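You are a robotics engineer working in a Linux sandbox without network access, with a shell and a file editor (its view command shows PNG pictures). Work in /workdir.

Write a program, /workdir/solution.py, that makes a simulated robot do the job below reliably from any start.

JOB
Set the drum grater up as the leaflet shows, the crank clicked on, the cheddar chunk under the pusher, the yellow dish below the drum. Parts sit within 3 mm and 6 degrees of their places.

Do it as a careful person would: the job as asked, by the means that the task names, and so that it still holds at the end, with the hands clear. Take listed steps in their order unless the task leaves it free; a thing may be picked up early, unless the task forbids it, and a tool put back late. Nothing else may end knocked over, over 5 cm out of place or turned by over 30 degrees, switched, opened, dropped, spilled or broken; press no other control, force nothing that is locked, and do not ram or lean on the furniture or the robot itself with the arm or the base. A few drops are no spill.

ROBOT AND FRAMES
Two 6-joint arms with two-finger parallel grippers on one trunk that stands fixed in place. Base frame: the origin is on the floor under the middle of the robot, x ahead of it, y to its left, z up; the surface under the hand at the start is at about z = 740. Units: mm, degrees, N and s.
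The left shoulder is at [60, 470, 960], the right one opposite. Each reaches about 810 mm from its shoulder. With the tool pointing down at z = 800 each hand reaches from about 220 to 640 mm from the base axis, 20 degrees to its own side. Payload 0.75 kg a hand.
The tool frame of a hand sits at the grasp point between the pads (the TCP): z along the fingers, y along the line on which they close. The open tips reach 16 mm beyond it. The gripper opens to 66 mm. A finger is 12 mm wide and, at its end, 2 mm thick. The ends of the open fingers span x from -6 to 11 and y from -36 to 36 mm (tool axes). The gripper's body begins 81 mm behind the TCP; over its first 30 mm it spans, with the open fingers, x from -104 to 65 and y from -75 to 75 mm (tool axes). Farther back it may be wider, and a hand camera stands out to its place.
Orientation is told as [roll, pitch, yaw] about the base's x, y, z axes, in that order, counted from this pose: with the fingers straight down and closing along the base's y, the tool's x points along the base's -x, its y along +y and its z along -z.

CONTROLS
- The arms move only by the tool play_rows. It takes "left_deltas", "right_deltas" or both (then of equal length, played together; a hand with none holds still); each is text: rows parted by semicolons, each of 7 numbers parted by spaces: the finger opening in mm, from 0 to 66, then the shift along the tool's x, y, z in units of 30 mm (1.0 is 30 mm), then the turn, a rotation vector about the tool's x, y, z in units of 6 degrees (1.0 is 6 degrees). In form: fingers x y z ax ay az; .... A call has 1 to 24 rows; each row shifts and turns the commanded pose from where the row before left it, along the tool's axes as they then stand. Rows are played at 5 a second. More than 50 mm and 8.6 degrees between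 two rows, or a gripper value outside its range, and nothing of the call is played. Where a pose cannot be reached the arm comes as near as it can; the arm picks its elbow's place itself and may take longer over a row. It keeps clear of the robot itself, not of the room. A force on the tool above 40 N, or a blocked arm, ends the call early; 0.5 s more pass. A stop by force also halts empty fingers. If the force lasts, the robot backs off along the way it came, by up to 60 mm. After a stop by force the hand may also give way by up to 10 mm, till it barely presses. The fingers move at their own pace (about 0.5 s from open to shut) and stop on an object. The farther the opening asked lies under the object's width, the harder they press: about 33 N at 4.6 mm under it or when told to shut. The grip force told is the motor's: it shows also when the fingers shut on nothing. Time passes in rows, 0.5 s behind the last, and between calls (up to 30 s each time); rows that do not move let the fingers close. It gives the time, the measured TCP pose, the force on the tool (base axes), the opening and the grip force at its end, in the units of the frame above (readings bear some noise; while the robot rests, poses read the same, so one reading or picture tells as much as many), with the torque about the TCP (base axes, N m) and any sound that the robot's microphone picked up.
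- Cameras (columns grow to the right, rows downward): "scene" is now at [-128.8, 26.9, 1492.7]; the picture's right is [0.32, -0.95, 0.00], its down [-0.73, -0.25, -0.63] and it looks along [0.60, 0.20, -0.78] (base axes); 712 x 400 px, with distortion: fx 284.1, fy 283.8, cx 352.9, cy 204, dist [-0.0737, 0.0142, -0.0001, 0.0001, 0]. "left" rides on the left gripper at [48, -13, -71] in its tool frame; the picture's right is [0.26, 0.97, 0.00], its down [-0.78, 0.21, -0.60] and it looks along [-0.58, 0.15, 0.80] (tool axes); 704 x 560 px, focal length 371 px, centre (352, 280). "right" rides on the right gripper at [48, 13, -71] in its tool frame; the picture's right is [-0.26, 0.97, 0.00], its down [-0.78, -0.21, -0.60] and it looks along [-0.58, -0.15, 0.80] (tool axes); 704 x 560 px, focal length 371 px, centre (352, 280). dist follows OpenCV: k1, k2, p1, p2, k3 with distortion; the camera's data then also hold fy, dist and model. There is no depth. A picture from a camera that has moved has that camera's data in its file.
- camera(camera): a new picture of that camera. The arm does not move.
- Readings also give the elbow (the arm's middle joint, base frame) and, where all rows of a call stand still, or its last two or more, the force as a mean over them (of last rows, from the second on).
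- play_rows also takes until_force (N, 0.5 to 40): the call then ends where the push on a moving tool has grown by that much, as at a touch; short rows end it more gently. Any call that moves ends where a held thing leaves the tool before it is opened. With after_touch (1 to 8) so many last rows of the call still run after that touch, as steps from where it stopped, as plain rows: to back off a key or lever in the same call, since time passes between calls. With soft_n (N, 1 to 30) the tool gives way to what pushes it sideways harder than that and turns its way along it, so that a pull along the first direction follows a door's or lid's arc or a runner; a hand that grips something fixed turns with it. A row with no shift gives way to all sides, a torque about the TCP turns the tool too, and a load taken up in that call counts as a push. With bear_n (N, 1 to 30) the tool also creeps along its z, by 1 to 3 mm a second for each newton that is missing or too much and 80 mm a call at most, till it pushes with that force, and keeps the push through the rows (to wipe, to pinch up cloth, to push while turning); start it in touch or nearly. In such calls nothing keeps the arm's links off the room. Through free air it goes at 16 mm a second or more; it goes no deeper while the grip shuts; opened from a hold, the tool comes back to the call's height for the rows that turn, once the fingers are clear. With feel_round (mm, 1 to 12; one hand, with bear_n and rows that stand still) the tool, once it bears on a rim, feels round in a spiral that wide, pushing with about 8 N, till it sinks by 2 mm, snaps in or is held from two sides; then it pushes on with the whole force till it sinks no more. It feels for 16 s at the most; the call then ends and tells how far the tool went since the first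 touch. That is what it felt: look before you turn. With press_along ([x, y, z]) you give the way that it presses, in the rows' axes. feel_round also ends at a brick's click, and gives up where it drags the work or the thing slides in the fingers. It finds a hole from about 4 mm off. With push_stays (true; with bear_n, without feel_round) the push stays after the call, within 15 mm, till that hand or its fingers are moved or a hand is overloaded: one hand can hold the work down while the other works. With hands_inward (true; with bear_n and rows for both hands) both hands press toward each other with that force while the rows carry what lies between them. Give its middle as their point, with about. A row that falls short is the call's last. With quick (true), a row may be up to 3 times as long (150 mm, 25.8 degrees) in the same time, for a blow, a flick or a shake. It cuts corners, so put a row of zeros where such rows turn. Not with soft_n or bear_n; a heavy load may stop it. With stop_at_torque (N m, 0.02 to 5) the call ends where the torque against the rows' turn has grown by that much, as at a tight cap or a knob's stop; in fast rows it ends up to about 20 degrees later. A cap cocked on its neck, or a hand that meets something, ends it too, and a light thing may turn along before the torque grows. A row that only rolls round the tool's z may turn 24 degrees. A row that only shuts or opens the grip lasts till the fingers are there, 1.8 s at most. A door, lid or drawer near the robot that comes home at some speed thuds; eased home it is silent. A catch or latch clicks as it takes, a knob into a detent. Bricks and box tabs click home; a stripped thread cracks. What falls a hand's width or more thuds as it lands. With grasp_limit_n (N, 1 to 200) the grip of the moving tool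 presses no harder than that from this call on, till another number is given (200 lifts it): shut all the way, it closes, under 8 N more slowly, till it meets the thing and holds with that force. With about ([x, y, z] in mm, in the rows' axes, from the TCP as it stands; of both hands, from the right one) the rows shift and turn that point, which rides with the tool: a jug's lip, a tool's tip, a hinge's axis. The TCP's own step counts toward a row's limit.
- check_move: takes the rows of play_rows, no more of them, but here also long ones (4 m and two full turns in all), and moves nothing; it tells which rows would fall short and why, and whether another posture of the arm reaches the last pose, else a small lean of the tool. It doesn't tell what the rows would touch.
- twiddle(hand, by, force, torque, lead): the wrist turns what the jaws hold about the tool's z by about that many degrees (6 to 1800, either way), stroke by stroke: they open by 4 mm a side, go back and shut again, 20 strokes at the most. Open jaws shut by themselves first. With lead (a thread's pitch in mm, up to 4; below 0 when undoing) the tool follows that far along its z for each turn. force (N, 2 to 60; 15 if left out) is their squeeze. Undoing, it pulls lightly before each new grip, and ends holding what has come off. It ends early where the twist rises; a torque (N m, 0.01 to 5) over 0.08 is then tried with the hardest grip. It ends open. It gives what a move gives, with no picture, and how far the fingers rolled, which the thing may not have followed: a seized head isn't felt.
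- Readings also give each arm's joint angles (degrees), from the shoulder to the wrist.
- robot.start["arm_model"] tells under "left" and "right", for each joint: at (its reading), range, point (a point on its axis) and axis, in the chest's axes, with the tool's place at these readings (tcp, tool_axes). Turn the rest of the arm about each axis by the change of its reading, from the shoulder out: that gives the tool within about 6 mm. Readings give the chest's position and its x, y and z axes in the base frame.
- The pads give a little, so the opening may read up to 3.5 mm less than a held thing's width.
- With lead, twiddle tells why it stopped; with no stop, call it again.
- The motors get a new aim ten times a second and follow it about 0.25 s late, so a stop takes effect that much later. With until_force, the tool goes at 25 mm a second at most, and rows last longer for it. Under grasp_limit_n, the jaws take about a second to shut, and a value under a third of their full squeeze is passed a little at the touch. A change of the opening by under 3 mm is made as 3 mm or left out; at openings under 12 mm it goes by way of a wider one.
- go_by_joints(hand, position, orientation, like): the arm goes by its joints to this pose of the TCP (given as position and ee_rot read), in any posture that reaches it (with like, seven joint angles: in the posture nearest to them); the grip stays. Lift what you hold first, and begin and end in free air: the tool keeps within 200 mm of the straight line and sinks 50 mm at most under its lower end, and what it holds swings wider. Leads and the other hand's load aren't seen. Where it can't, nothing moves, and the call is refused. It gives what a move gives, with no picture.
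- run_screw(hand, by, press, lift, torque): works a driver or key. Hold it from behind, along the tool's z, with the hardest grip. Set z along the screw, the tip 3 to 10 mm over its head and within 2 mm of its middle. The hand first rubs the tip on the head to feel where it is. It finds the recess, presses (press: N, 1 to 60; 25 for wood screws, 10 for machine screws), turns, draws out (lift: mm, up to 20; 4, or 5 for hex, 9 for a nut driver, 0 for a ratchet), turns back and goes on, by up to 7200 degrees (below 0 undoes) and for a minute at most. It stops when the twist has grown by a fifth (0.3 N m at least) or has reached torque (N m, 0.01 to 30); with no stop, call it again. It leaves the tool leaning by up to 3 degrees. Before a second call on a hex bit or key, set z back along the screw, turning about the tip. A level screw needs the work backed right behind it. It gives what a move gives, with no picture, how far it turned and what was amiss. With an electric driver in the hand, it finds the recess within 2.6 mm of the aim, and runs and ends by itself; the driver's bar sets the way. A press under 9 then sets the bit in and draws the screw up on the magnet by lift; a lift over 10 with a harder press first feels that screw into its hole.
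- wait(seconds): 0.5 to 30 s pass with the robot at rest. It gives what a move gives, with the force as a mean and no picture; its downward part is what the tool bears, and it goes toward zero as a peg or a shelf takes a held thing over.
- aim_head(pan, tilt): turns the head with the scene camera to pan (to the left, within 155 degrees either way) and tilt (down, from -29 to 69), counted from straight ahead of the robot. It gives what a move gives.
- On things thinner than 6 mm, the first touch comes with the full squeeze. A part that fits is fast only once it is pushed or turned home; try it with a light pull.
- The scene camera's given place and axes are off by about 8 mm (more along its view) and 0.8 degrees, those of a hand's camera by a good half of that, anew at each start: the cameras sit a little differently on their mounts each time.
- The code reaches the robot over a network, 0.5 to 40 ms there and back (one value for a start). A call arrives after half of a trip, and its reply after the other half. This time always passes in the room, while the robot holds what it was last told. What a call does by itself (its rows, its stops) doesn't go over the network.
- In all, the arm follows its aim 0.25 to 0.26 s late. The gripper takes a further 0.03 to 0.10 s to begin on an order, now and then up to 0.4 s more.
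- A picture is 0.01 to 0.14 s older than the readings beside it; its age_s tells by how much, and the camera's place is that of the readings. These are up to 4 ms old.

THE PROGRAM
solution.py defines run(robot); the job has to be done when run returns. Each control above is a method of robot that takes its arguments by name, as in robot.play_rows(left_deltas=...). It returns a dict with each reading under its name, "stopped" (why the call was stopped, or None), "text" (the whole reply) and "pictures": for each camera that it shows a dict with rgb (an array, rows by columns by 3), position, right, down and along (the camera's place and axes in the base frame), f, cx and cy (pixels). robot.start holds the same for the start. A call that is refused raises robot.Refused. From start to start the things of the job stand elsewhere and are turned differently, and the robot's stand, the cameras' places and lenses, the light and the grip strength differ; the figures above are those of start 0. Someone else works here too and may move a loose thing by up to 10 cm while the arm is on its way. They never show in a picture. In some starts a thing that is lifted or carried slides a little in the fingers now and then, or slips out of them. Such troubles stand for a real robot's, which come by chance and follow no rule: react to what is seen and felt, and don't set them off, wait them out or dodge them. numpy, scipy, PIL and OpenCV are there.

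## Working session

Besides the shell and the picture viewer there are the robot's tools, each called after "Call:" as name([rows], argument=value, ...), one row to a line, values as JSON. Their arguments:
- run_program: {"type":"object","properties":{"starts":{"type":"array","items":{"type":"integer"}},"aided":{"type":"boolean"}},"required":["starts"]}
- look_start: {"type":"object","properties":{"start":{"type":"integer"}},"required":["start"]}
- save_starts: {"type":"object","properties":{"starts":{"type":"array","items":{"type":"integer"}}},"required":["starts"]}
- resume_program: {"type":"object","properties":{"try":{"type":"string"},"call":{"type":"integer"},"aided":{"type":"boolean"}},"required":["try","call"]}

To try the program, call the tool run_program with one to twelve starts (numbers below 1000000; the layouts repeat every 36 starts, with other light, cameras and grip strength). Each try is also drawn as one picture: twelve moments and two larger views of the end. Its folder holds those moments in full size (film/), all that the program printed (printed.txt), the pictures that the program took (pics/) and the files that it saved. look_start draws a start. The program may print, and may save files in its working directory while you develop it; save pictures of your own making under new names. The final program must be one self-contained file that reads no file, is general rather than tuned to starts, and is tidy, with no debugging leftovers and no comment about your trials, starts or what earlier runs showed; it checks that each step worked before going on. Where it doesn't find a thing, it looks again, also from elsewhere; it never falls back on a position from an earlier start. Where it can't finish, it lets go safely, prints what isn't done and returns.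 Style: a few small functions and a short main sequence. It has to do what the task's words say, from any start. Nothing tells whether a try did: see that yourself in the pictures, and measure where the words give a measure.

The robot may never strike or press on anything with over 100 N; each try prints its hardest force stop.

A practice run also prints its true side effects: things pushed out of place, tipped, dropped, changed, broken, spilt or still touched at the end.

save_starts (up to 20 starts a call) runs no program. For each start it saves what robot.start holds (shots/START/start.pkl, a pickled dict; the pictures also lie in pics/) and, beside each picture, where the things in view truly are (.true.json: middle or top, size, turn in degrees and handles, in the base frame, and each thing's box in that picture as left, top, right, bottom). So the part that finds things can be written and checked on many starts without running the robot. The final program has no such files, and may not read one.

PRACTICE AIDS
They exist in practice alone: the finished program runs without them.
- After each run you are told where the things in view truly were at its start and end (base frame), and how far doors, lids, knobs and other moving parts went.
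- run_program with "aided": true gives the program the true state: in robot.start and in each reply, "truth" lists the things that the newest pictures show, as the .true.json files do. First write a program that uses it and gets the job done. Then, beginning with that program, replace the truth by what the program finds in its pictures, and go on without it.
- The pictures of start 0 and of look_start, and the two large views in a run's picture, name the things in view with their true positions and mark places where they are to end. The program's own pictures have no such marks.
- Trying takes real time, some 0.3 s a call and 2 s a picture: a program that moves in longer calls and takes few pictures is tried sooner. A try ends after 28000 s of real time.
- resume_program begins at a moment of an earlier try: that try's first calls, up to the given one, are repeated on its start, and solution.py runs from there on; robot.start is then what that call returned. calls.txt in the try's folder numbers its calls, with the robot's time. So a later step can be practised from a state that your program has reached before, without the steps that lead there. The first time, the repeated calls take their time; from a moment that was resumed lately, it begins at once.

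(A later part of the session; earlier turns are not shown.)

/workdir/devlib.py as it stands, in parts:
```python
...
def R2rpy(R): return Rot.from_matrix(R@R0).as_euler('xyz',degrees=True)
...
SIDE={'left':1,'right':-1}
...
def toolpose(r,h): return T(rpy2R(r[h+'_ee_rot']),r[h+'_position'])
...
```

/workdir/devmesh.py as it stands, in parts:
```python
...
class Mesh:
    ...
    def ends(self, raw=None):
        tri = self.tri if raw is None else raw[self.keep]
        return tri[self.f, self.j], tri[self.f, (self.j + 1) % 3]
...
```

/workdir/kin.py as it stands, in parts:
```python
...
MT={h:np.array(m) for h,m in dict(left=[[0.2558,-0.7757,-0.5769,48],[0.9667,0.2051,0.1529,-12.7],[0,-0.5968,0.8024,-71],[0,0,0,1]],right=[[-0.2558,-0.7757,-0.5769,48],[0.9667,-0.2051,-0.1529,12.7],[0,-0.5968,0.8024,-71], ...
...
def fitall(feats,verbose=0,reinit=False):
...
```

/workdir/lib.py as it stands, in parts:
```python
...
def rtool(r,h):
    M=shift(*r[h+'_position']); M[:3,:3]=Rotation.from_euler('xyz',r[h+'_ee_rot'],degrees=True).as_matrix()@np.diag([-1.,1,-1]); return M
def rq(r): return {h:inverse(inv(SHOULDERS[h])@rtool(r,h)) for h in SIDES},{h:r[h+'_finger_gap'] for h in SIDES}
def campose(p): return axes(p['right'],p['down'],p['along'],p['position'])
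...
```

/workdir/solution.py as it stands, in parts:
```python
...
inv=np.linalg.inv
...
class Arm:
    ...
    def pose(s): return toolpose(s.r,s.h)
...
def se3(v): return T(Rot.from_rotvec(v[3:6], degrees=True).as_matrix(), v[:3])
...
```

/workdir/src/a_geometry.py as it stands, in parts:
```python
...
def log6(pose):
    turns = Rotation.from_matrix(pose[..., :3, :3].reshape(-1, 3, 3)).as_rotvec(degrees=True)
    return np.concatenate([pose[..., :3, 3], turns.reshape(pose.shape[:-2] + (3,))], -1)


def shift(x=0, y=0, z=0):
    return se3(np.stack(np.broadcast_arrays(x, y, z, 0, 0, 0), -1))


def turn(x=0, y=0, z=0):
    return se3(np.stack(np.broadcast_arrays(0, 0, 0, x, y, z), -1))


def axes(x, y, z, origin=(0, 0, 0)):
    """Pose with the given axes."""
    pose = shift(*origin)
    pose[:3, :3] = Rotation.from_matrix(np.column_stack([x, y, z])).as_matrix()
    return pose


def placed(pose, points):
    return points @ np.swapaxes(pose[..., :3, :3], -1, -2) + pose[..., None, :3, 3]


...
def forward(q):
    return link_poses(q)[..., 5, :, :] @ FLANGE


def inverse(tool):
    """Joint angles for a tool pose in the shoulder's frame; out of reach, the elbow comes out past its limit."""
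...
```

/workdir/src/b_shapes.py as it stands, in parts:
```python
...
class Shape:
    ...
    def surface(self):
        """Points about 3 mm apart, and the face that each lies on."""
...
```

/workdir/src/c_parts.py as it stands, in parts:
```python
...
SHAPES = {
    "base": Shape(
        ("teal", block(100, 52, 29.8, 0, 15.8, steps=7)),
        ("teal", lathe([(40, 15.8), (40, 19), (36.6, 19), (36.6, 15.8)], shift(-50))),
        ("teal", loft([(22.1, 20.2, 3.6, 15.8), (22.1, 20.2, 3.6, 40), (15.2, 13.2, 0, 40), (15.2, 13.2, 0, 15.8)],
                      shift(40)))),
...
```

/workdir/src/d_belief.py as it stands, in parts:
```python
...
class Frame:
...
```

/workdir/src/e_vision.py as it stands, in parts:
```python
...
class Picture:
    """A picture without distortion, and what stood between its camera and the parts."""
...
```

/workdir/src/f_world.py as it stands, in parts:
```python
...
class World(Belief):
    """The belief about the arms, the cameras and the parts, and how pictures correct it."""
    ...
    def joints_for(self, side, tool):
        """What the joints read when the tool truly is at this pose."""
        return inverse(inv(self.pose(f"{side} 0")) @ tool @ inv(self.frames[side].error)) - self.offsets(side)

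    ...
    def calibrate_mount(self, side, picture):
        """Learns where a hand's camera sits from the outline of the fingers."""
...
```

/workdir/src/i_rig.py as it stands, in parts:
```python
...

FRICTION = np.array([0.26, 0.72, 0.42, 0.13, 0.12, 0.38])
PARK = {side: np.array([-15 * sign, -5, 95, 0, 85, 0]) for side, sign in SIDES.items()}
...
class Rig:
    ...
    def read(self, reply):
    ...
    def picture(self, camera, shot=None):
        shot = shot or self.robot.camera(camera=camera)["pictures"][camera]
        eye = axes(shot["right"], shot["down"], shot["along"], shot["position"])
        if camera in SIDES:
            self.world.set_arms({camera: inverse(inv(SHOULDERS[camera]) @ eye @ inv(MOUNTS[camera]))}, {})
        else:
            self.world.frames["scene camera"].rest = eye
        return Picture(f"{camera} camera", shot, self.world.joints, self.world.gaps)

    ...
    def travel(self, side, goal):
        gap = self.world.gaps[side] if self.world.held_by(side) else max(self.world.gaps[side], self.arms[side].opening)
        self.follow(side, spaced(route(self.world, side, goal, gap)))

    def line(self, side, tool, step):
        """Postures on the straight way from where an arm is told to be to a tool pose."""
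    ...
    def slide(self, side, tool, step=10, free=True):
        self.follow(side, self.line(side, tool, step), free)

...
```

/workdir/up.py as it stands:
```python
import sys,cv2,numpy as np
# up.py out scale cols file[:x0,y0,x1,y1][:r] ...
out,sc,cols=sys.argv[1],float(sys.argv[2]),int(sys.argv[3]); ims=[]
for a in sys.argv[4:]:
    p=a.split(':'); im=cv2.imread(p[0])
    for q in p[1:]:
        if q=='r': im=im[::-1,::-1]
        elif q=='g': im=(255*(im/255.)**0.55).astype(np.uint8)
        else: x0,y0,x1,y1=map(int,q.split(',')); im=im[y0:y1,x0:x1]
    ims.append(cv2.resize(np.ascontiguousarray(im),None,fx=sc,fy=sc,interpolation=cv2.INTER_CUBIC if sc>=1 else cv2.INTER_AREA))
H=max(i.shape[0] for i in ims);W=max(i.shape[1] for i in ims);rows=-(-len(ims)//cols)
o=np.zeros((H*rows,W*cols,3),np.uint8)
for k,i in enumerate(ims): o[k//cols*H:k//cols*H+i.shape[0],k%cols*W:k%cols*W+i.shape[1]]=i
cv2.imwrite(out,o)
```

```bash
cd /workdir; mkdir -p dev; mv p_*.py old/; cat > dev/common.py <<'E'
# ===== DEV =====
import pickle, time, traceback, sys
np.set_printoptions(precision=2,suppress=True,linewidth=200)
NAMES={'grater base':'base','grater housing':'housing','shredding drum':'drum','grater column':'column','cheddar chunk':'cheddar','food pusher':'pusher','feed chute':'chute','yellow dish':'dish','grater crank':'crank'}
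def truthpose(t):
    n=NAMES[t['name']]; c=np.array(t['centre'])
    if n=='crank': return shift(*c)@turn(z=t['yaw'])@turn(x=t['tilt'])@shift(-33.5,0,-23)
    return shift(c[0],c[1],740)@turn(z=t['yaw'])
LOG=dict(calls=[],pics=[],tracks=[],marks=[],truth={})
def snap(w): return dict({k:(v.copy() if hasattr(v,'copy') else v) for k,v in w.__dict__.items() if k not in('frames','fixtures','seen')},frames={n:(f.parent,f.slot,f.rest.copy(),f.error.copy()) for n,f in w.frames.items()})
def unsnap(w,s):
    w.__dict__.update({k:(v.copy() if hasattr(v,'copy') else v) for k,v in s.items()}); w.frames={n:Frame(*f) for n,f in s['frames'].items()}; return w
class Spy:
    def __init__(s,robot): s.r=robot; s.start=robot.start; s.Refused=robot.Refused; s.n=0; s.note(robot.start)
    def note(s,r):
        for t in r.get('truth') or []: LOG['truth'][t['name']]=t
    def __getattr__(s,name):
        def call(**kw):
            s.n+=1; r=getattr(s.r,name)(**kw); s.note(r)
            LOG['calls'].append((s.n,name,kw,{k:v for k,v in r.items() if k!='pictures'}))
            if r.get('pictures'): s.shot={c:{k:v for k,v in p.items() if k!='rgb'} for c,p in r['pictures'].items()}
            return r
        return call
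_picture=Rig.picture
def picture(self,camera,shot=None):
    p=_picture(self,camera,shot); p.n=self.robot.n if shot is None else 0
    LOG['pics'].append(dict(n=p.n,camera=camera,shot=self.robot.shot[camera] if shot is None else {k:v for k,v in shot.items() if k!='rgb'},world=snap(self.world))); p.k=len(LOG['pics'])-1
    return p
Rig.picture=picture
_track=World.track
def track(self,name,pic,*a,**k):
    q=_track(self,name,pic,*a,**k); LOG['tracks'].append((pic.k,name,q,self.pose(name,pic.camera))); return q
World.track=track
def mark(rig,label):
    LOG['marks'].append(dict(label=label,n=rig.robot.n,world=snap(rig.world),fixtures=rig.world.fixtures,arms={h:dict(a.__dict__) for h,a in rig.arms.items()}))
    print(f"[{rig.robot.n} t={rig.reply['t']:.0f}] {label}")
def restore(rig,run,label):
    m=[m for m in pickle.load(open(f'/workdir/runs/{run}/log.pkl','rb'))['marks'] if m['label']==label or m['n']==label][-1]
    unsnap(rig.world,m['world']); rig.world.fixtures=m['fixtures']
    for h in SIDES: rig.arms[h].__dict__.update(m['arms'][h])
    rig.robot.n=m['n']
def run(robot):
    spy=Spy(robot)
    try: dev(spy)
    except Exception: traceback.print_exc(file=sys.stdout)
    finally: pickle.dump(LOG,open('log.pkl','wb'))
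E
cat > build.sh <<'E'
#!/bin/bash
cd /workdir
if [ -z "$1" ]; then cat src/[a-z]_*.py > solution.py; else cat src/[a-z]_*.py dev/common.py dev/$1.py > solution.py; fi
python3 -m py_compile solution.py && wc -l solution.py
E
chmod +x build.sh
cat > src/j_survey.py <<'E'
# --------------------------------------------------------------------------------------------------------------- survey

OVERVIEWS = {"left": [[-46, -22, 129, 13, 65, 29], [-42, 25, 75, 2, 36, 124], [7, -4, 111, -34, 47, -148]],
             "right": [[32, 0, 94, 0, 88, -54], [53, 34, 56, -15, 51, -140], [2, 0, 120, 69, 48, 95]]}


def grid(xs, ys, zs):
    return np.stack(np.meshgrid(xs, ys, zs), -1).reshape(-1, 3).astype(float)


def park(rig, side):
    if np.abs(rig.world.joints[side] - PARK[side]).max() > 5:
        rig.travel(side, PARK[side])


def overview(rig):
    """Pictures of the whole table from the head and from above with both hands."""
    for side in sorted(SIDES, key=lambda side: -rig.world.pose(side)[1, 3] * SIDES[side]):
        park(rig, side)
    rig.read(rig.robot.aim_head(pan=4, tilt=50))
    pictures = [rig.picture("scene")]
    for side, postures in OVERVIEWS.items():
        for q in postures:
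            rig.travel(side, np.array(q, float))
            pictures.append(rig.picture(side))
        park(rig, side)
    return pictures


def keep_high(world):
    """Stands in for the things on the table while their places are not known."""
    across = np.arange(-500, 700, 15)
    world.fixtures = np.r_[grid(np.arange(220, 680, 15), across, TABLE + 125), grid(680, across, TABLE + np.arange(0, 280, 15))]


E
cat > dev/survey.py <<'E'
def dev(robot):
    rig=Rig(robot); w=rig.world; keep_high(w)
    for h in SIDES: w.calibrate_mount(h,rig.picture(h,robot.start['pictures'][h]))
    overview(rig)
    errs=[]
    for h in SIDES:
        M=shift(450,SIDES[h]*60,930)@turn(z=-SIDES[h]*40)@turn(y=150); rig.travel(h,w.joints_for(h,M))
        for k in range(3):
            M2=se3(np.r_[RANDOM.normal(0,2,3)+[0,0,-4*k],0,0,0])@M; e=[]
            for j in range(4): rig.slide(h,M2); e.append(log6(inv(shift(*M2[:3,3]))@w.pose(h)@inv(M2)@shift(*M2[:3,3])))
            errs.append(e)
        park(rig,h)
    LOG['errs']=np.array(errs)
E
./build.sh survey
```

```text
969 solution.py
```

Call:
run_program(starts=[36,37,38], aided=true)

```text
start 36: the program ran to its end; ended at 117 s after 52 calls; force stops 0; side effects: none; picture: runs/010_start36/film.png
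truly, at the start (base frame, mm): grater base middle [551.0, -9.0, 760.0], turned 99.0 degrees; grater column middle [348.0, -106.0, 777.0], turned 136.0 degrees; grater housing middle [582.0, 185.0, 790.0], turned 103.0 degrees; shredding drum middle [433.0, -70.0, 795.0], turned 1.0 degrees; cheddar chunk middle [616.0, -249.0, 761.0], turned 172.0 degrees; feed chute middle [494.0, -251.0, 770.0], turned -68.0 degrees; food pusher middle [571.0, -190.0, 773.0], turned 180.0 degrees; yellow dish middle [406.0, 197.0, 761.0], turned -33.0 degrees; grater crank middle [347.0, -199.0, 752.0], turned 104.0 degrees; cinnamon tin middle [485.0, 320.0, 748.0], turned 0.0 degrees
truly, at the end (base frame, mm): grater base middle [551.0, -9.0, 760.0], turned 99.0 degrees; grater column middle [348.0, -106.0, 777.0], turned 136.0 degrees; grater housing middle [582.0, 185.0, 790.0], turned 103.0 degrees; shredding drum middle [433.0, -70.0, 795.0], turned 1.0 degrees; cheddar chunk middle [616.0, -249.0, 761.0], turned 172.0 degrees; feed chute middle [494.0, -251.0, 770.0], turned -68.0 degrees; food pusher middle [571.0, -190.0, 773.0], turned 180.0 degrees; yellow dish middle [406.0, 197.0, 761.0], turned -33.0 degrees; grater crank middle [347.0, -199.0, 752.0], turned 104.0 degrees; yellow mailer right inner wall middle [440.0, 427.0, 741.0], turned to 0.0 degrees (shut 90.0, open 0.0); cinnamon tin middle [485.0, 320.0, 748.0], turned 0.0 degrees; yellow mailer right wall top middle [440.0, 459.0, 741.0], turned to 0.0 degrees (shut 90.0, open 0.0); yellow mailer right outer wall middle [440.0, 492.0, 741.0], turned to -0.0 degrees (shut 90.0, open 0.0); yellow mailer right front ear middle [358.0, 502.0, 741.0], turned to -0.0 degrees (shut 90.0, open 0.0); yellow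 mailer right back ear middle [522.0, 502.0, 741.0], turned to 0.0 degrees (shut 90.0, open 0.0); yellow mailer front wall middle [357.0, 610.0, 741.0], turned to 0.0 degrees (shut 90.0, open 0.0)
truly, parts that move: yellow mailer right inner wall turns from 90 (shut) to 0 (open) degrees: 0 at the start, 0 to 0 on the way, 0 at the end; yellow mailer right wall top turns from 90 (shut) to 0 (open) degrees: 0 at the start, 0 to 0 on the way, 0 at the end; yellow mailer right outer wall turns from 90 (shut) to 0 (open) degrees: -0 at the start, -0 to -0 on the way, -0 at the end; yellow mailer right front ear turns from 90 (shut) to 0 (open) degrees: -0 at the start, -0 to -0 on the way, -0 at the end; yellow mailer right back ear turns from 90 (shut) to 0 (open) degrees: 0 at the start, 0 to 0 on the way, 0 at the end; yellow mailer front wall turns from 90 (shut) to 0 (open) degrees: 0 at the start, 0 to 0 on the way, 0 at the end; yellow mailer right lid wing turns from 90 (shut) to 0 (open) degrees: 0 at the start, 0 to 0 on the way, 0 at the end

start 37: the program ran to its end; ended at 116 s after 52 calls; force stops 0; side effects: none; picture: runs/010_start37/film.png
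truly, at the start (base frame, mm): grater base middle [549.0, -22.0, 760.0], turned -84.0 degrees; grater column middle [354.0, 157.0, 777.0], turned -64.0 degrees; grater housing middle [558.0, 200.0, 790.0], turned -60.0 degrees; shredding drum middle [406.0, -11.0, 795.0], turned -11.0 degrees; cheddar chunk middle [355.0, -172.0, 761.0], turned -59.0 degrees; feed chute middle [520.0, -180.0, 770.0], turned 23.0 degrees; food pusher middle [319.0, -77.0, 773.0], turned 166.0 degrees; yellow dish middle [382.0, 304.0, 761.0], turned -5.0 degrees; grater crank middle [617.0, -220.0, 752.0], turned 111.0 degrees; cinnamon tin middle [485.0, 320.0, 748.0], turned 0.0 degrees; yellow mailer right inner wall middle [440.0, 427.0, 741.0], turned to 0.0 degrees (shut 90.0, open 0.0); yellow mailer right wall top middle [440.0, 459.0, 741.0], turned to 0.0 degrees (shut 90.0, open 0.0)
truly, at the end (base frame, mm): grater base middle [549.0, -22.0, 760.0], turned -84.0 degrees; grater column middle [354.0, 157.0, 777.0], turned -64.0 degrees; grater housing middle [558.0, 200.0, 790.0], turned -60.0 degrees; shredding drum middle [406.0, -11.0, 795.0], turned -11.0 degrees; cheddar chunk middle [355.0, -172.0, 761.0], turned -59.0 degrees; feed chute middle [520.0, -180.0, 770.0], turned 23.0 degrees; food pusher middle [319.0, -77.0, 773.0], turned 166.0 degrees; yellow dish middle [382.0, 304.0, 761.0], turned -5.0 degrees; grater crank middle [617.0, -220.0, 752.0], turned 111.0 degrees; yellow mailer right inner wall middle [440.0, 427.0, 741.0], turned to 0.0 degrees (shut 90.0, open 0.0); cinnamon tin middle [485.0, 320.0, 748.0], turned 0.0 degrees; yellow mailer right wall top middle [440.0, 459.0, 741.0], turned to 0.0 degrees (shut 90.0, open 0.0); yellow mailer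 right outer wall middle [440.0, 492.0, 741.0], turned to -0.0 degrees (shut 90.0, open 0.0); yellow mailer right front ear middle [358.0, 502.0, 741.0], turned to -0.0 degrees (shut 90.0, open 0.0); yellow mailer right back ear middle [522.0, 502.0, 741.0], turned to 0.0 degrees (shut 90.0, open 0.0); yellow mailer front wall middle [357.0, 610.0, 741.0], turned to 0.0 degrees (shut 90.0, open 0.0)
truly, parts that move: yellow mailer right inner wall turns from 90 (shut) to 0 (open) degrees: 0 at the start, 0 to 0 on the way, 0 at the end; yellow mailer right wall top turns from 90 (shut) to 0 (open) degrees: 0 at the start, 0 to 0 on the way, 0 at the end; yellow mailer right outer wall turns from 90 (shut) to 0 (open) degrees: -0 at the start, -0 to -0 on the way, -0 at the end; yellow mailer right front ear turns from 90 (shut) to 0 (open) degrees: -0 at the start, -0 to -0 on the way, -0 at the end; yellow mailer right back ear turns from 90 (shut) to 0 (open) degrees: 0 at the start, 0 to 0 on the way, 0 at the end; yellow mailer front wall turns from 90 (shut) to 0 (open) degrees: 0 at the start, 0 to 0 on the way, 0 at the end; yellow mailer right lid wing turns from 90 (shut) to 0 (open) degrees: 0 at the start, 0 to 0 on the way, 0 at the end

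start 38: the program ran to its end; ended at 117 s after 52 calls; force stops 0; side effects: none; picture: runs/010_start38/film.png
truly, at the start (base frame, mm): grater base middle [530.0, 141.0, 760.0], turned 94.0 degrees; grater column middle [391.0, 38.0, 777.0], turned -13.0 degrees; grater housing middle [541.0, 327.0, 790.0], turned -136.0 degrees; shredding drum middle [379.0, 144.0, 795.0], turned -59.0 degrees; cheddar chunk middle [574.0, -14.0, 761.0], turned -144.0 degrees; feed chute middle [302.0, -73.0, 770.0], turned 70.0 degrees; food pusher middle [397.0, -160.0, 773.0], turned 174.0 degrees; yellow dish middle [318.0, 355.0, 761.0], turned -83.0 degrees; grater crank middle [486.0, -71.0, 752.0], turned -94.0 degrees; cinnamon tin middle [435.0, 420.0, 748.0], turned 0.0 degrees; yellow mailer right inner wall middle [391.0, 527.0, 741.0], turned to 0.0 degrees (shut 90.0, open 0.0); yellow mailer right wall top middle [391.0, 559.0, 741.0], turned to 0.0 degrees (shut 90.0, open 0.0); leaflet middle [750.0, 62.0, 873.0], turned -95.0 degrees; yellow mailer right outer wall middle [391.0, 592.0, 741.0], turned to -0.0 degrees (shut 90.0, open 0.0); yellow mailer right back ear middle [473.0, 601.0, 741.0], turned to 0.0 degrees (shut 90.0, open 0.0)
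truly, at the end (base frame, mm): grater base middle [530.0, 141.0, 760.0], turned 94.0 degrees; grater column middle [391.0, 38.0, 777.0], turned -13.0 degrees; grater housing middle [541.0, 327.0, 790.0], turned -136.0 degrees; shredding drum middle [379.0, 144.0, 795.0], turned -59.0 degrees; cheddar chunk middle [574.0, -14.0, 761.0], turned -144.0 degrees; feed chute middle [302.0, -73.0, 770.0], turned 70.0 degrees; food pusher middle [397.0, -160.0, 773.0], turned 174.0 degrees; yellow dish middle [318.0, 355.0, 761.0], turned -83.0 degrees; grater crank middle [486.0, -71.0, 752.0], turned -94.0 degrees; cinnamon tin middle [435.0, 420.0, 748.0], turned 0.0 degrees; yellow mailer right inner wall middle [391.0, 527.0, 741.0], turned to 0.0 degrees (shut 90.0, open 0.0); yellow mailer right wall top middle [391.0, 559.0, 741.0], turned to 0.0 degrees (shut 90.0, open 0.0); yellow mailer right outer wall middle [391.0, 592.0, 741.0], turned to -0.0 degrees (shut 90.0, open 0.0); yellow mailer right back ear middle [473.0, 601.0, 741.0], turned to 0.0 degrees (shut 90.0, open 0.0); yellow mailer right front ear middle [308.0, 601.0, 741.0], turned to -0.0 degrees (shut 90.0, open 0.0); yellow mailer right lid wing middle [556.0, 611.0, 741.0], turned to 0.0 degrees (shut 90.0, open 0.0)
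truly, parts that move: yellow mailer right inner wall turns from 90 (shut) to 0 (open) degrees: 0 at the start, 0 to 0 on the way, 0 at the end; yellow mailer right wall top turns from 90 (shut) to 0 (open) degrees: 0 at the start, 0 to 0 on the way, 0 at the end; yellow mailer right outer wall turns from 90 (shut) to 0 (open) degrees: -0 at the start, -0 to -0 on the way, -0 at the end; yellow mailer right back ear turns from 90 (shut) to 0 (open) degrees: 0 at the start, 0 to 0 on the way, 0 at the end; yellow mailer right front ear turns from 90 (shut) to 0 (open) degrees: -0 at the start, -0 to -0 on the way, -0 at the end; yellow mailer right lid wing turns from 90 (shut) to 0 (open) degrees: 0 at the start, 0 to 0 on the way, 0 at the end
```

```bash
cd /workdir; cat > t.py <<'E'
from lib import *
E=np.concatenate([pickle.load(open(f'runs/010_start{s}/log.pkl','rb'))['errs'] for s in (36,37,38)])
print(norm(E[...,:3],axis=-1).T); print(np.sqrt((E**2).mean(0)))
E
python3 t.py; cat runs/010_start36/printed.txt; ls runs/010_start36/pics | tr '\n' ' '; du -sh runs/010_start36; python3 up.py v/a.png 0.75 3 $(ls runs/010_start38/pics/*.png | grep -v 000_ | tail -6) $(ls runs/010_start38/pics/*scene.png | tail -1)
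```

```text
[[1.28 2.4  2.37 1.44 3.16 1.49 0.92 1.09 1.96 1.28 1.6  2.28 0.71 2.39 0.36 2.38 1.84 1.23]
 [1.15 0.82 2.47 1.1  2.09 0.77 0.79 0.66 0.7  2.67 1.64 2.59 1.25 2.55 0.7  0.92 0.33 1.5 ]
 [1.46 1.07 2.85 0.81 1.22 1.04 1.4  0.54 0.53 1.34 0.32 1.82 0.52 4.18 1.14 0.97 0.22 0.4 ]
 [2.31 0.89 1.35 1.98 0.33 0.51 1.17 2.07 0.56 2.17 1.25 1.63 0.64 3.19 1.01 0.33 1.04 0.78]]
[[0.81 1.25 1.04 0.24 0.26 0.2 ]
 [0.79 0.93 0.97 0.25 0.21 0.24]
 [0.66 0.63 1.24 0.2  0.2  0.2 ]
 [0.85 0.71 1.01 0.23 0.26 0.18]]
000_left.json 000_left.png 000_right.json 000_right.png 000_scene.json 000_scene.png 005_scene.json 005_scene.png 007_left.json 007_left.png 010_left.json 010_left.png 016_left.json 016_left.png 022_right.json 022_right.png 025_right.json 025_right.png 031_right.json 031_right.png 11M	runs/010_start36
```

View /workdir/v/a.png

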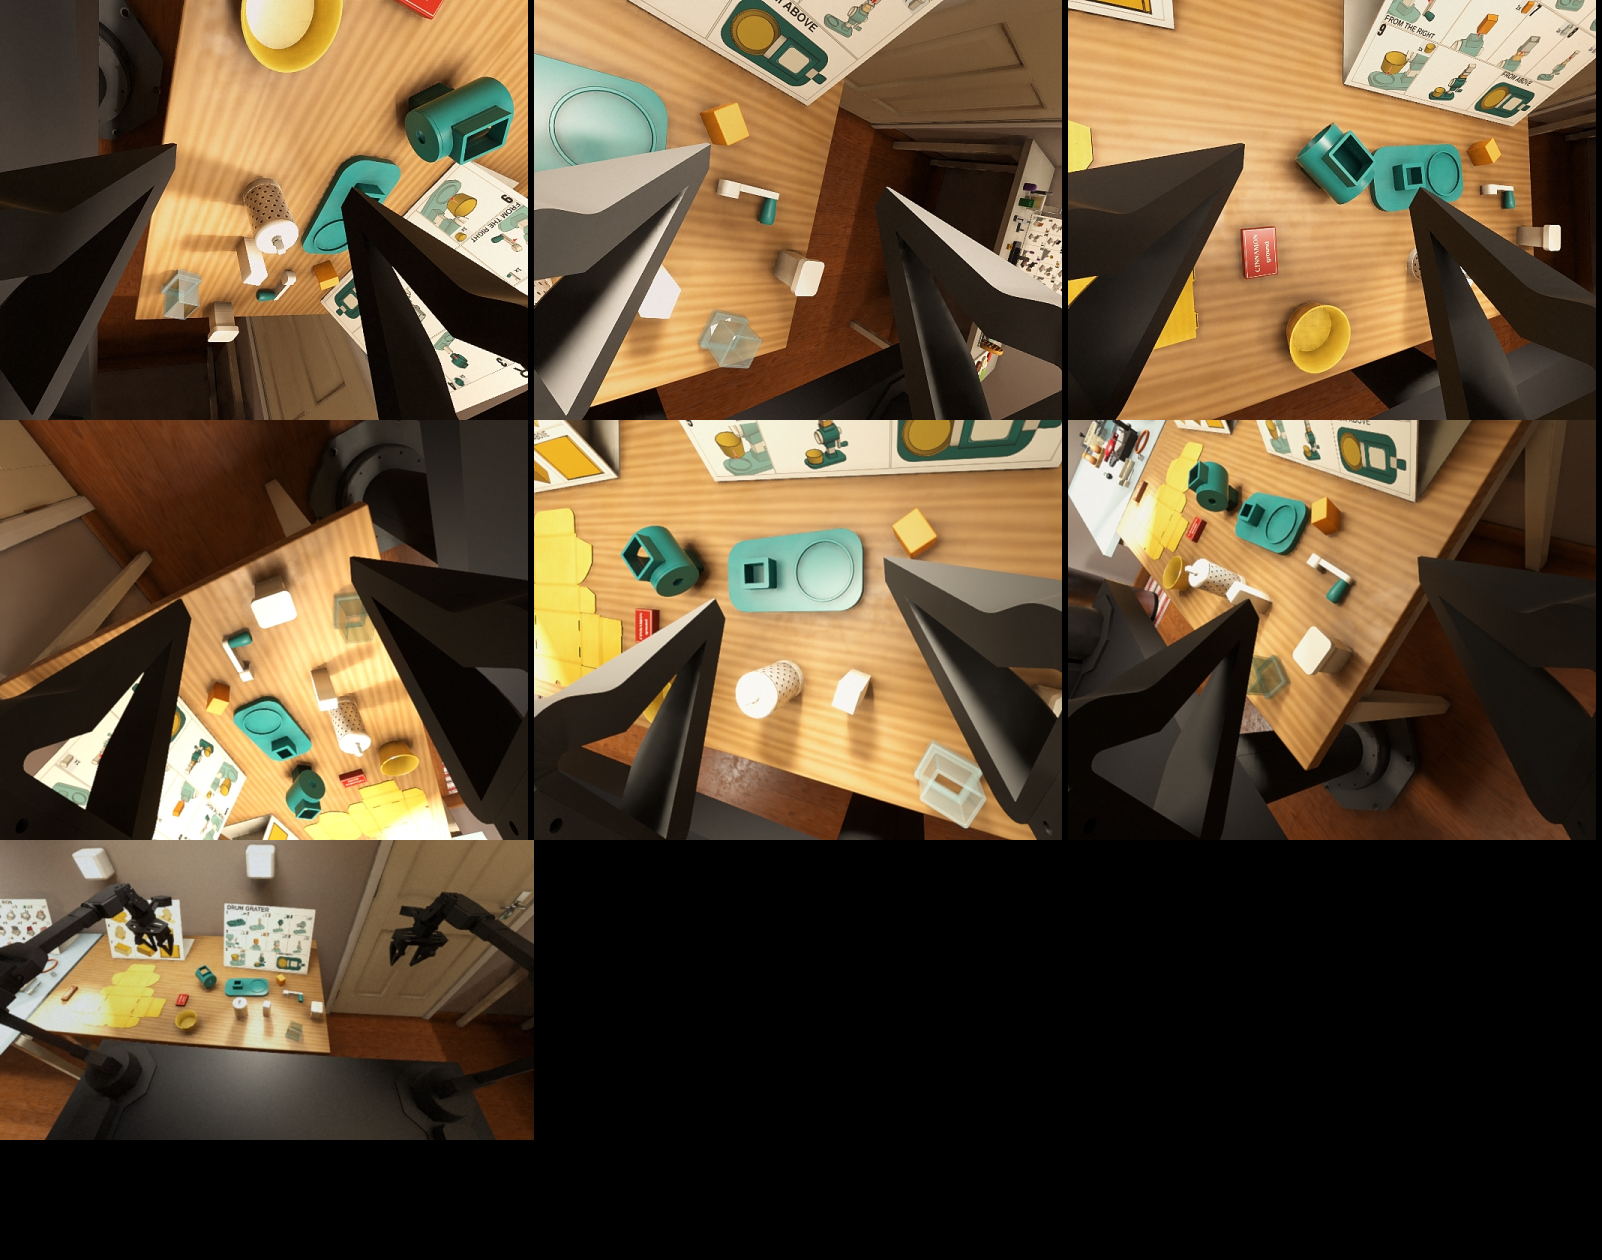

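```bash
cd /workdir; cat > t.py <<'E'
from lib import *
rows=[]
for s in (36,37,38):
    L=pickle.load(open(f'runs/010_start{s}/log.pkl','rb')); C=L['calls']; prev=None
    for n,name,kw,r in C:
        if name!='play_rows': continue
        q=rq(r)[0]
        h='left' if 'left_deltas' in kw else 'right'; R=np.array([[float(x) for x in l.split()] for l in kw[h+'_deltas'].split(';')])
        if len(R)<=5 and n>34 and prev is not None:
            q0=prev[h]; aim=forward(q0+sag(q0))
            for row in R: aim=aim@se3(row[1:]*[30,30,30,6,6,6])
            qg=inverse(aim); qg=qg-sag(qg-sag(qg))
            rows.append((qg-q0,q[h]-q0))
        prev=q
A=np.array(rows); W=260; im=np.full((W*2,W*3,3),255,np.uint8)
for j in range(6):
    o=np.array([j%3*W+W/2,j//3*W+W/2]); sc=150
    cv2.line(im,tuple((o+[-120,120]).astype(int)),tuple((o+[120,-120]).astype(int)),(200,200,200)); cv2.line(im,tuple((o+[-120,0]).astype(int)),tuple((o+[120,0]).astype(int)),(200,200,200)); cv2.line(im,tuple((o+[0,120]).astype(int)),tuple((o+[0,-120]).astype(int)),(200,200,200))
    for a,b in A[:,:,j]:
        if max(abs(a),abs(b))<.85: cv2.circle(im,tuple((o+[a*sc,-b*sc]).astype(int)),2,(0,0,255),-1)
    print(j,np.std(A[:,1,j]-A[:,0,j]).round(3))
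cv2.imwrite('v/a.png',cv2.resize(im,None,fx=1.4,fy=1.4))
E
python3 t.py
```

```text
0 0.074
1 0.119
2 0.228
3 0.305
4 0.252
5 0.355
```

View /workdir/v/a.png

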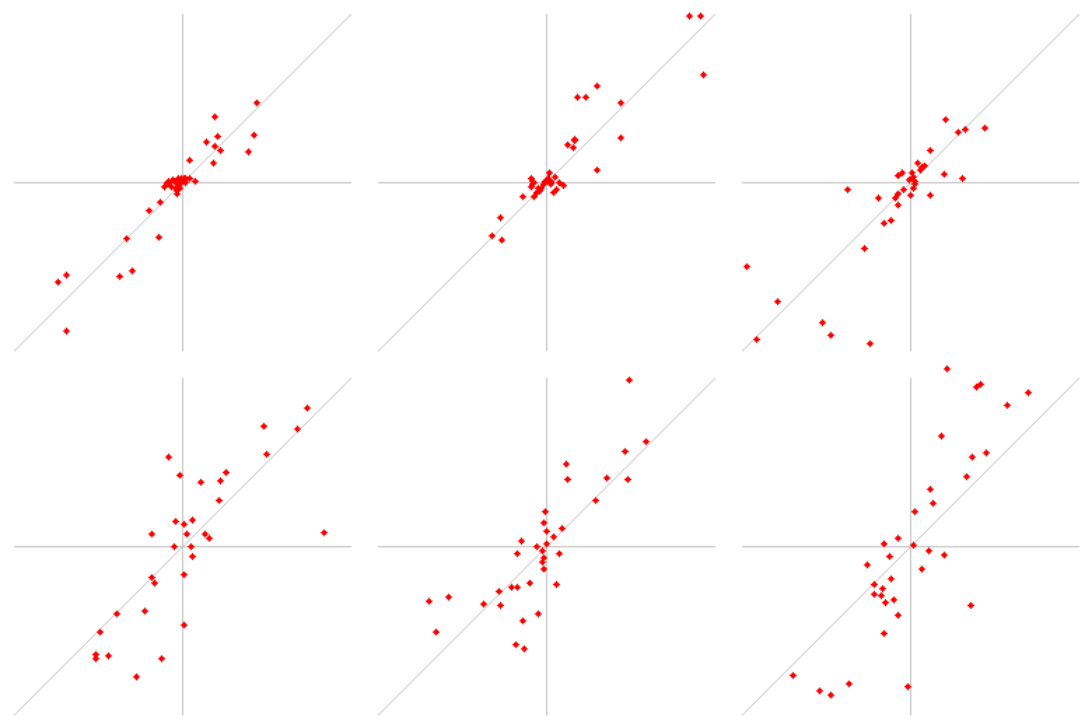

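```bash
cd /workdir; cat > t.py <<'E'
from lib import *
A=[];B=[];Cc=[];Dd=[]
for s in (36,37,38):
    L=pickle.load(open(f'runs/010_start{s}/log.pkl','rb')); C=L['calls']; P={p['n']:p for p in L['pics']}; last=None
    for n,name,kw,r in C:
        if name=='camera':
            h=kw['camera']
            if h in SIDES: B.append(log6(inv(rtool(last,h))@campose(P[n]['shot'])@inv(MOUNTS[h])))
            continue
        for h in SIDES:
            j=np.array(r[h+'_joint angles'])[[0,1,3,4,5,6]]*[-SIDES[h],1,1,-SIDES[h],1,-SIDES[h]]
            A.append(rq(r)[0][h]-j)
            if last is not None and h+'_deltas' not in kw:
                Cc.append(rq(r)[0][h]-rq(last)[0][h]); Dd.append(log6(inv(rtool(last,h))@rtool(r,h)))
        last=r
print('ik-joint readings',np.mean(A,0),np.std(A,0)); print('pic vs reading',np.mean(B,0),np.std(B,0)); print('idle arm change',np.std(Cc,0),np.std(Dd,0)); print(np.array(Dd)[:12])
E
python3 t.py
```

```text
ik-joint readings [-0.01 -0.11  0.09  0.01 -0.02 -0.  ] [0.04 0.04 0.06 0.06 0.06 0.09]
pic vs reading [-0.    0.33  0.1   0.03  0.   -0.02] [0.56 0.47 0.88 0.07 0.03 0.07]
idle arm change [0.02 0.02 0.04 0.03 0.03 0.03] [0.1  0.08 0.09 0.03 0.03 0.02]
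[[ 0.    0.    0.    0.   -0.   -0.  ]
 [ 0.01  0.    0.1  -0.   -0.    0.  ]
 [ 0.    0.    0.    0.   -0.   -0.  ]
 [-0.1  -0.03  0.01  0.01 -0.    0.1 ]
 [-0.01  0.   -0.1   0.    0.    0.  ]
 [ 0.   -0.    0.   -0.1  -0.    0.  ]
 [-0.   -0.    0.    0.   -0.1  -0.  ]
 [ 0.   -0.    0.    0.   -0.    0.  ]
 [ 0.   -0.    0.    0.   -0.    0.  ]
 [-0.01  0.   -0.1   0.   -0.    0.  ]
 [-0.19  0.05  0.02  0.    0.    0.  ]
 [-0.03 -0.1   0.    0.   -0.1  -0.  ]]
```

```bash
cd /workdir; cat > t.py <<'E'
from lib import *
for s in (36,37):
    L=pickle.load(open(f'runs/010_start{s}/log.pkl','rb')); C=L['calls']; P={p['n']:p for p in L['pics']}; last=None
    for i,(n,name,kw,r) in enumerate(C):
        if name=='camera':
            h=kw['camera']
            if h in SIDES: 
                qp=inverse(inv(SHOULDERS[h])@campose(P[n]['shot'])@inv(MOUNTS[h]))
                print(h,log6(inv(rtool(last,h))@campose(P[n]['shot'])@inv(MOUNTS[h])),qp-rq(last)[0][h], last['t'],r['taken'] if 'taken' in r else '')
            continue
        last=r
E
python3 t.py
```

```text
left [-0.01 -0.24 -0.88 -0.04  0.03  0.07] [-0.14 -0.09 -0.08  0.06  0.21 -0.05] 11.5 
left [ 0.07  0.25 -0.81 -0.05  0.01  0.08] [-0.   -0.13  0.08 -0.03  0.    0.1 ] 16.1 
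left [ 0.34  0.22 -0.64 -0.   -0.01 -0.  ] [ 0.01 -0.06 -0.09  0.08  0.12 -0.12] 29.9 
right [ 0.03  0.28  0.47  0.02 -0.03  0.05] [ 0.01 -0.07  0.17  0.01 -0.14  0.07] 42.1 
right [-0.7  -0.18  0.37  0.    0.05  0.04] [ 0.05 -0.06  0.26 -0.12 -0.21  0.2 ] 47.5 
right [-0.9   0.06  0.36 -0.06  0.06  0.05] [ 0.01  0.02  0.21  0.27 -0.13 -0.29] 61.5 
left [-0.09  0.21 -0.6   0.11  0.06 -0.16] [ 0.05  0.05 -0.19 -0.1   0.23 -0.05] 11.3 
left [ 0.54  0.7  -0.47  0.14 -0.   -0.13] [-0.03  0.09 -0.38  0.15  0.41 -0.26] 15.9 
left [ 0.72  0.38 -0.01  0.13 -0.03 -0.1 ] [-0.15  0.02 -0.18  0.31 -0.02 -0.49] 29.8 
right [ 0.48 -0.27  0.56 -0.05 -0.04 -0.15] [-0.12  0.    0.1   0.06 -0.09 -0.28] 41.8 
right [-0.33  0.75  0.7   0.12 -0.01 -0.06] [-0.11 -0.1   0.35  0.15 -0.34 -0.18] 47.2 
right [-0.41  0.41  0.09  0.14 -0.05 -0.02] [-0.1   0.14 -0.08 -0.04  0.2  -0.1 ] 61.0 
```

```bash
cd /workdir; cat > t.py <<'E'
import kin
from kin import *
fitall(['base'])
for s in (24,15):
  for h in SIDE:
    d=np.array([campose(o['pic'])[:3,3]-(toolpose(o['r'],h)@MT[h])[:3,3] for o in D if o['s']==s and o['h']==h]); print(s,h,d.mean(0),d.std(0))
    d=np.array([log6(inv(toolpose(o['r'],h))@campose(o['pic'])@inv(MT[h])) for o in D if o['s']==s and o['h']==h]); print('    ',d.mean(0),d.std(0))
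for o in D:
    M=campose(o['pic'])@inv(MT[o['h']]); M[:3,:3]=Rot.from_matrix(M[:3,:3]).as_matrix(); o['r'][o['h']+'_position']=M[:3,3]; o['r'][o['h']+'_ee_rot']=R2rpy(M[:3,:3])
fitall(['base'])
E
python3 t.py
```

```text
['base'] [0.45 0.47 0.5  0.13 0.11 0.08]
24 left [0.41 0.23 1.33] [0.14 0.12 0.17]
     [-0.12  0.47 -1.17 -0.01  0.07 -0.06] [0.4  0.39 0.22 0.04 0.04 0.02]
24 right [ 0.5   0.67 -1.35] [0.12 0.13 0.15]
     [-0.23  0.01  1.36 -0.04 -0.06 -0.01] [0.47 0.6  0.24 0.05 0.04 0.03]
15 left [-0.33 -0.14  0.94] [0.19 0.14 0.13]
     [-0.28 -0.22 -0.91 -0.01 -0.03  0.07] [0.31 0.3  0.22 0.05 0.04 0.05]
15 right [-0.51 -0.35 -1.  ] [0.12 0.12 0.15]
     [0.63 0.28 0.79 0.06 0.01 0.06] [0.23 0.35 0.21 0.03 0.06 0.04]
['base'] [0.41 0.43 0.48 0.12 0.11 0.07]
```

```bash
cd /workdir; python3 - <<'E'
s=open('src/i_rig.py').read()
a=s.index('        eye = axes(shot'); b=s.index('        return Picture(f"{camera}')
s=s[:a]+'''        if camera == "scene":
            self.world.frames["scene camera"].rest = axes(shot["right"], shot["down"], shot["along"], shot["position"])
'''+s[b:]
s=s.replace("FRICTION = np.array([0.26, 0.72, 0.42, 0.13, 0.12, 0.38])","FRICTION = np.array([0.27, 0.68, 0.4, 0.05, 0.08, 0.22])")
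open('src/i_rig.py','w').write(s)
E
cat >> src/c_parts.py <<'E'
def box_turns(height=None):
    """The turns that leave a box as it was; given its height, also those that swap its ends."""
    turns = turn(z=[0, 180])
    return turns if height is None else np.r_[turns, turns @ shift(z=height) @ turn(x=180)]


SYMMETRIES = {"base": turn(z=[0]), "housing": turn(z=[0]), "crank": turn(z=[0]), "column": box_turns(75),
              "cheddar": box_turns(42), "chute": box_turns(), "pusher": box_turns(), "drum": turn(z=[0, 90, 180, 270]),
              "dish": turn(z=np.arange(0, 360, 20))}


@dataclass
class Seat:
    """Where a part belongs in its host, the way out of there, and for how far it is guided on that way."""
    host: str
    pose: np.ndarray
    out: tuple
    depth: float
    spins: tuple = (0,)


SEATS = {
    "column": Seat("base", shift(40, 0, 16), (0, 0, 1), 24),
    "housing": Seat("column", shift(z=54), (0, 0, 1), 21),
    "drum": Seat("housing", shift(-54.4, 0, 55) @ turn(y=90), (-1, 0, 0), 76, tuple(range(0, 90, 15))),
    "crank": Seat("drum", shift(z=96), (0, 0, 1), 14, (0, 90, 180, 270)),
    "cheddar": Seat("housing", shift(z=83), (0, 0, 1), 18),
    "chute": Seat("housing", shift(z=89), (0, 0, 1), 12),
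    "pusher": Seat("chute", shift(z=36), (0, 0, 1), 24),
    "dish": Seat("base", shift(-50, 0, 15.8), (0, 0, 1), 3.5),
}


@cache
def rests_of(name):
    """Poses, centred over the origin, in which a part lies still on a level top; the one on its foot comes first."""
    points = SHAPES[name].surface[0]
    weight, corners = points.mean(0), SHAPES[name].corners
    hull, rests, downs = ConvexHull(corners), [], []
    for index in np.argsort(hull.equations[:, 2].round(2), kind="stable"):
        down = hull.equations[index, :3]
        pose = np.eye(4)
        pose[:3, :3] = Rotation.align_vectors([0, 0, -1], down)[0].as_matrix()
        feet = placed(pose, corners - weight)
        feet = feet[feet[:, 2] < feet[:, 2].min() + 0.05]
        known = any((SYMMETRIES[name][:, :3, :3] @ down @ seen).max() > 0.7 for seen in downs)
        if not known and ConvexHull(feet[:, :2], qhull_options="QJ").equations[:, 2].max() < -1:
            centre = placed(pose, SHAPES[name].centre[None])[0]
            rests.append(shift(-centre[0], -centre[1], -placed(pose, corners)[:, 2].min()) @ pose)
            downs.append(down)
    return np.array(rests)


E
cat > t.py <<'E'
from lib import *
for n in SHAPES: print(n,rests_of(n)[:,2,:].round(2).tolist())
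def layout(s):
    th={}
    for c in ('scene','left','right'):
        for t in json.load(open(f'shots/{s}/pics/000_{c}.true.json'))['things']: th[t['name']]=t
    return th
for s in range(36):
    th=layout(s); b=th.get('grater base'); 
    if b: B=truthpose(b); print(s,(B@shift(40))[:2,3].round(),b['yaw'],len([n for n in th if n in NAMES]),end=' | ')
E
python3 t.py
```

```text
base [[0.0, 0.0, 1.0, 0.0], [0.0, -1.0, 0.0, 52.0], [-1.0, 0.0, 0.0, 100.0], [0.0, 1.0, 0.0, 52.0], [1.0, 0.0, 0.0, 100.0], [0.19, 0.0, -0.98, 35.84]]
housing [[0.0, 0.0, 1.0, 0.0], [0.75, 0.0, 0.66, 15.7], [-0.73, -0.43, 0.53, 22.62], [-0.73, 0.43, 0.53, 22.62], [0.0, 0.96, 0.26, 18.33], [0.0, -0.96, 0.26, 18.33], [0.74, 0.32, -0.6, 84.37], [-0.65, 0.0, -0.76, 92.7]]
dish [[0.0, 0.0, 1.0, 0.0], [0.97, 0.1, 0.2, 33.22], [-0.0, 0.0, -1.0, 43.0]]
drum [[0.0, 0.0, 1.0, 0.0], [-0.77, 0.63, 0.0, 27.67], [-0.0, 0.0, -1.0, 110.0]]
crank [[0.0, 0.0, 1.0, 0.0], [-0.05, -1.0, 0.05, 12.26], [-0.05, 1.0, 0.05, 12.26], [1.0, 0.0, 0.0, 12.1], [0.35, 0.0, -0.94, 21.95]]
cheddar [[0.0, 0.0, 1.0, 0.0], [0.0, 1.0, 0.0, 14.2], [-1.0, 0.0, 0.0, 18.4]]
pusher [[0.0, 0.0, 1.0, 0.0], [0.0, -0.99, 0.11, 15.96], [0.99, 0.0, 0.1, 20.09], [-0.0, 0.0, -1.0, 66.0]]
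column [[0.0, 0.0, 1.0, 0.0], [0.0, 1.0, 0.0, 13.0], [-1.0, 0.0, 0.0, 15.0]]
chute [[0.0, 0.0, 1.0, 0.0], [1.0, 0.0, -0.08, 29.4], [0.0, -1.0, -0.08, 25.41], [-0.0, 0.0, -1.0, 60.0]]
0 [545.  31.] 99.0 9 | 1 [553. -62.] -84.0 9 | 2 [527. 181.] 94.0 9 | 3 [516.  48.] -74.0 9 | 4 [321. -59.] 179.0 9 | 5 [557. -79.] -115.0 9 | 6 [586.  40.] -99.0 9 | 7 [485. -20.] -90.0 9 | 8 [574. -31.] -78.0 9 | 9 [629.  -6.] 0.0 9 | 10 [529.  55.] 14.0 9 | 11 [493.  74.] -89.0 9 | 12 [529.  89.] -107.0 9 | 13 [502.  42.] -86.0 9 | 14 [ 471. -125.] -110.0 9 | 15 [489.   0.] -89.0 9 | 16 [474.  77.] 102.0 9 | 17 [527.  -1.] -80.0 9 | 18 [464.   8.] -88.0 9 | 19 [485.  30.] -90.0 9 | 20 [501.   8.] -2.0 9 | 21 [475.  16.] 113.0 9 | 22 [531.  37.] 97.0 9 | 23 [473.   2.] 91.0 9 | 24 [486.  33.] -90.0 9 | 25 [511. -37.] -86.0 9 | 26 [445.  98.] 133.0 9 | 27 [535. -20.] -90.0 9 | 28 [619. 157.] 25.0 9 | 29 [526.  15.] 84.0 9 | 30 [485. -20.] -90.0 9 | 31 [485.  80.] -90.0 9 | 32 [534.  80.] -91.0 9 | 33 [ 584. -103.] -90.0 9 | 34 [493.  51.] 92.0 9 | 35 [417.  73.] 164.0 9 | 
```

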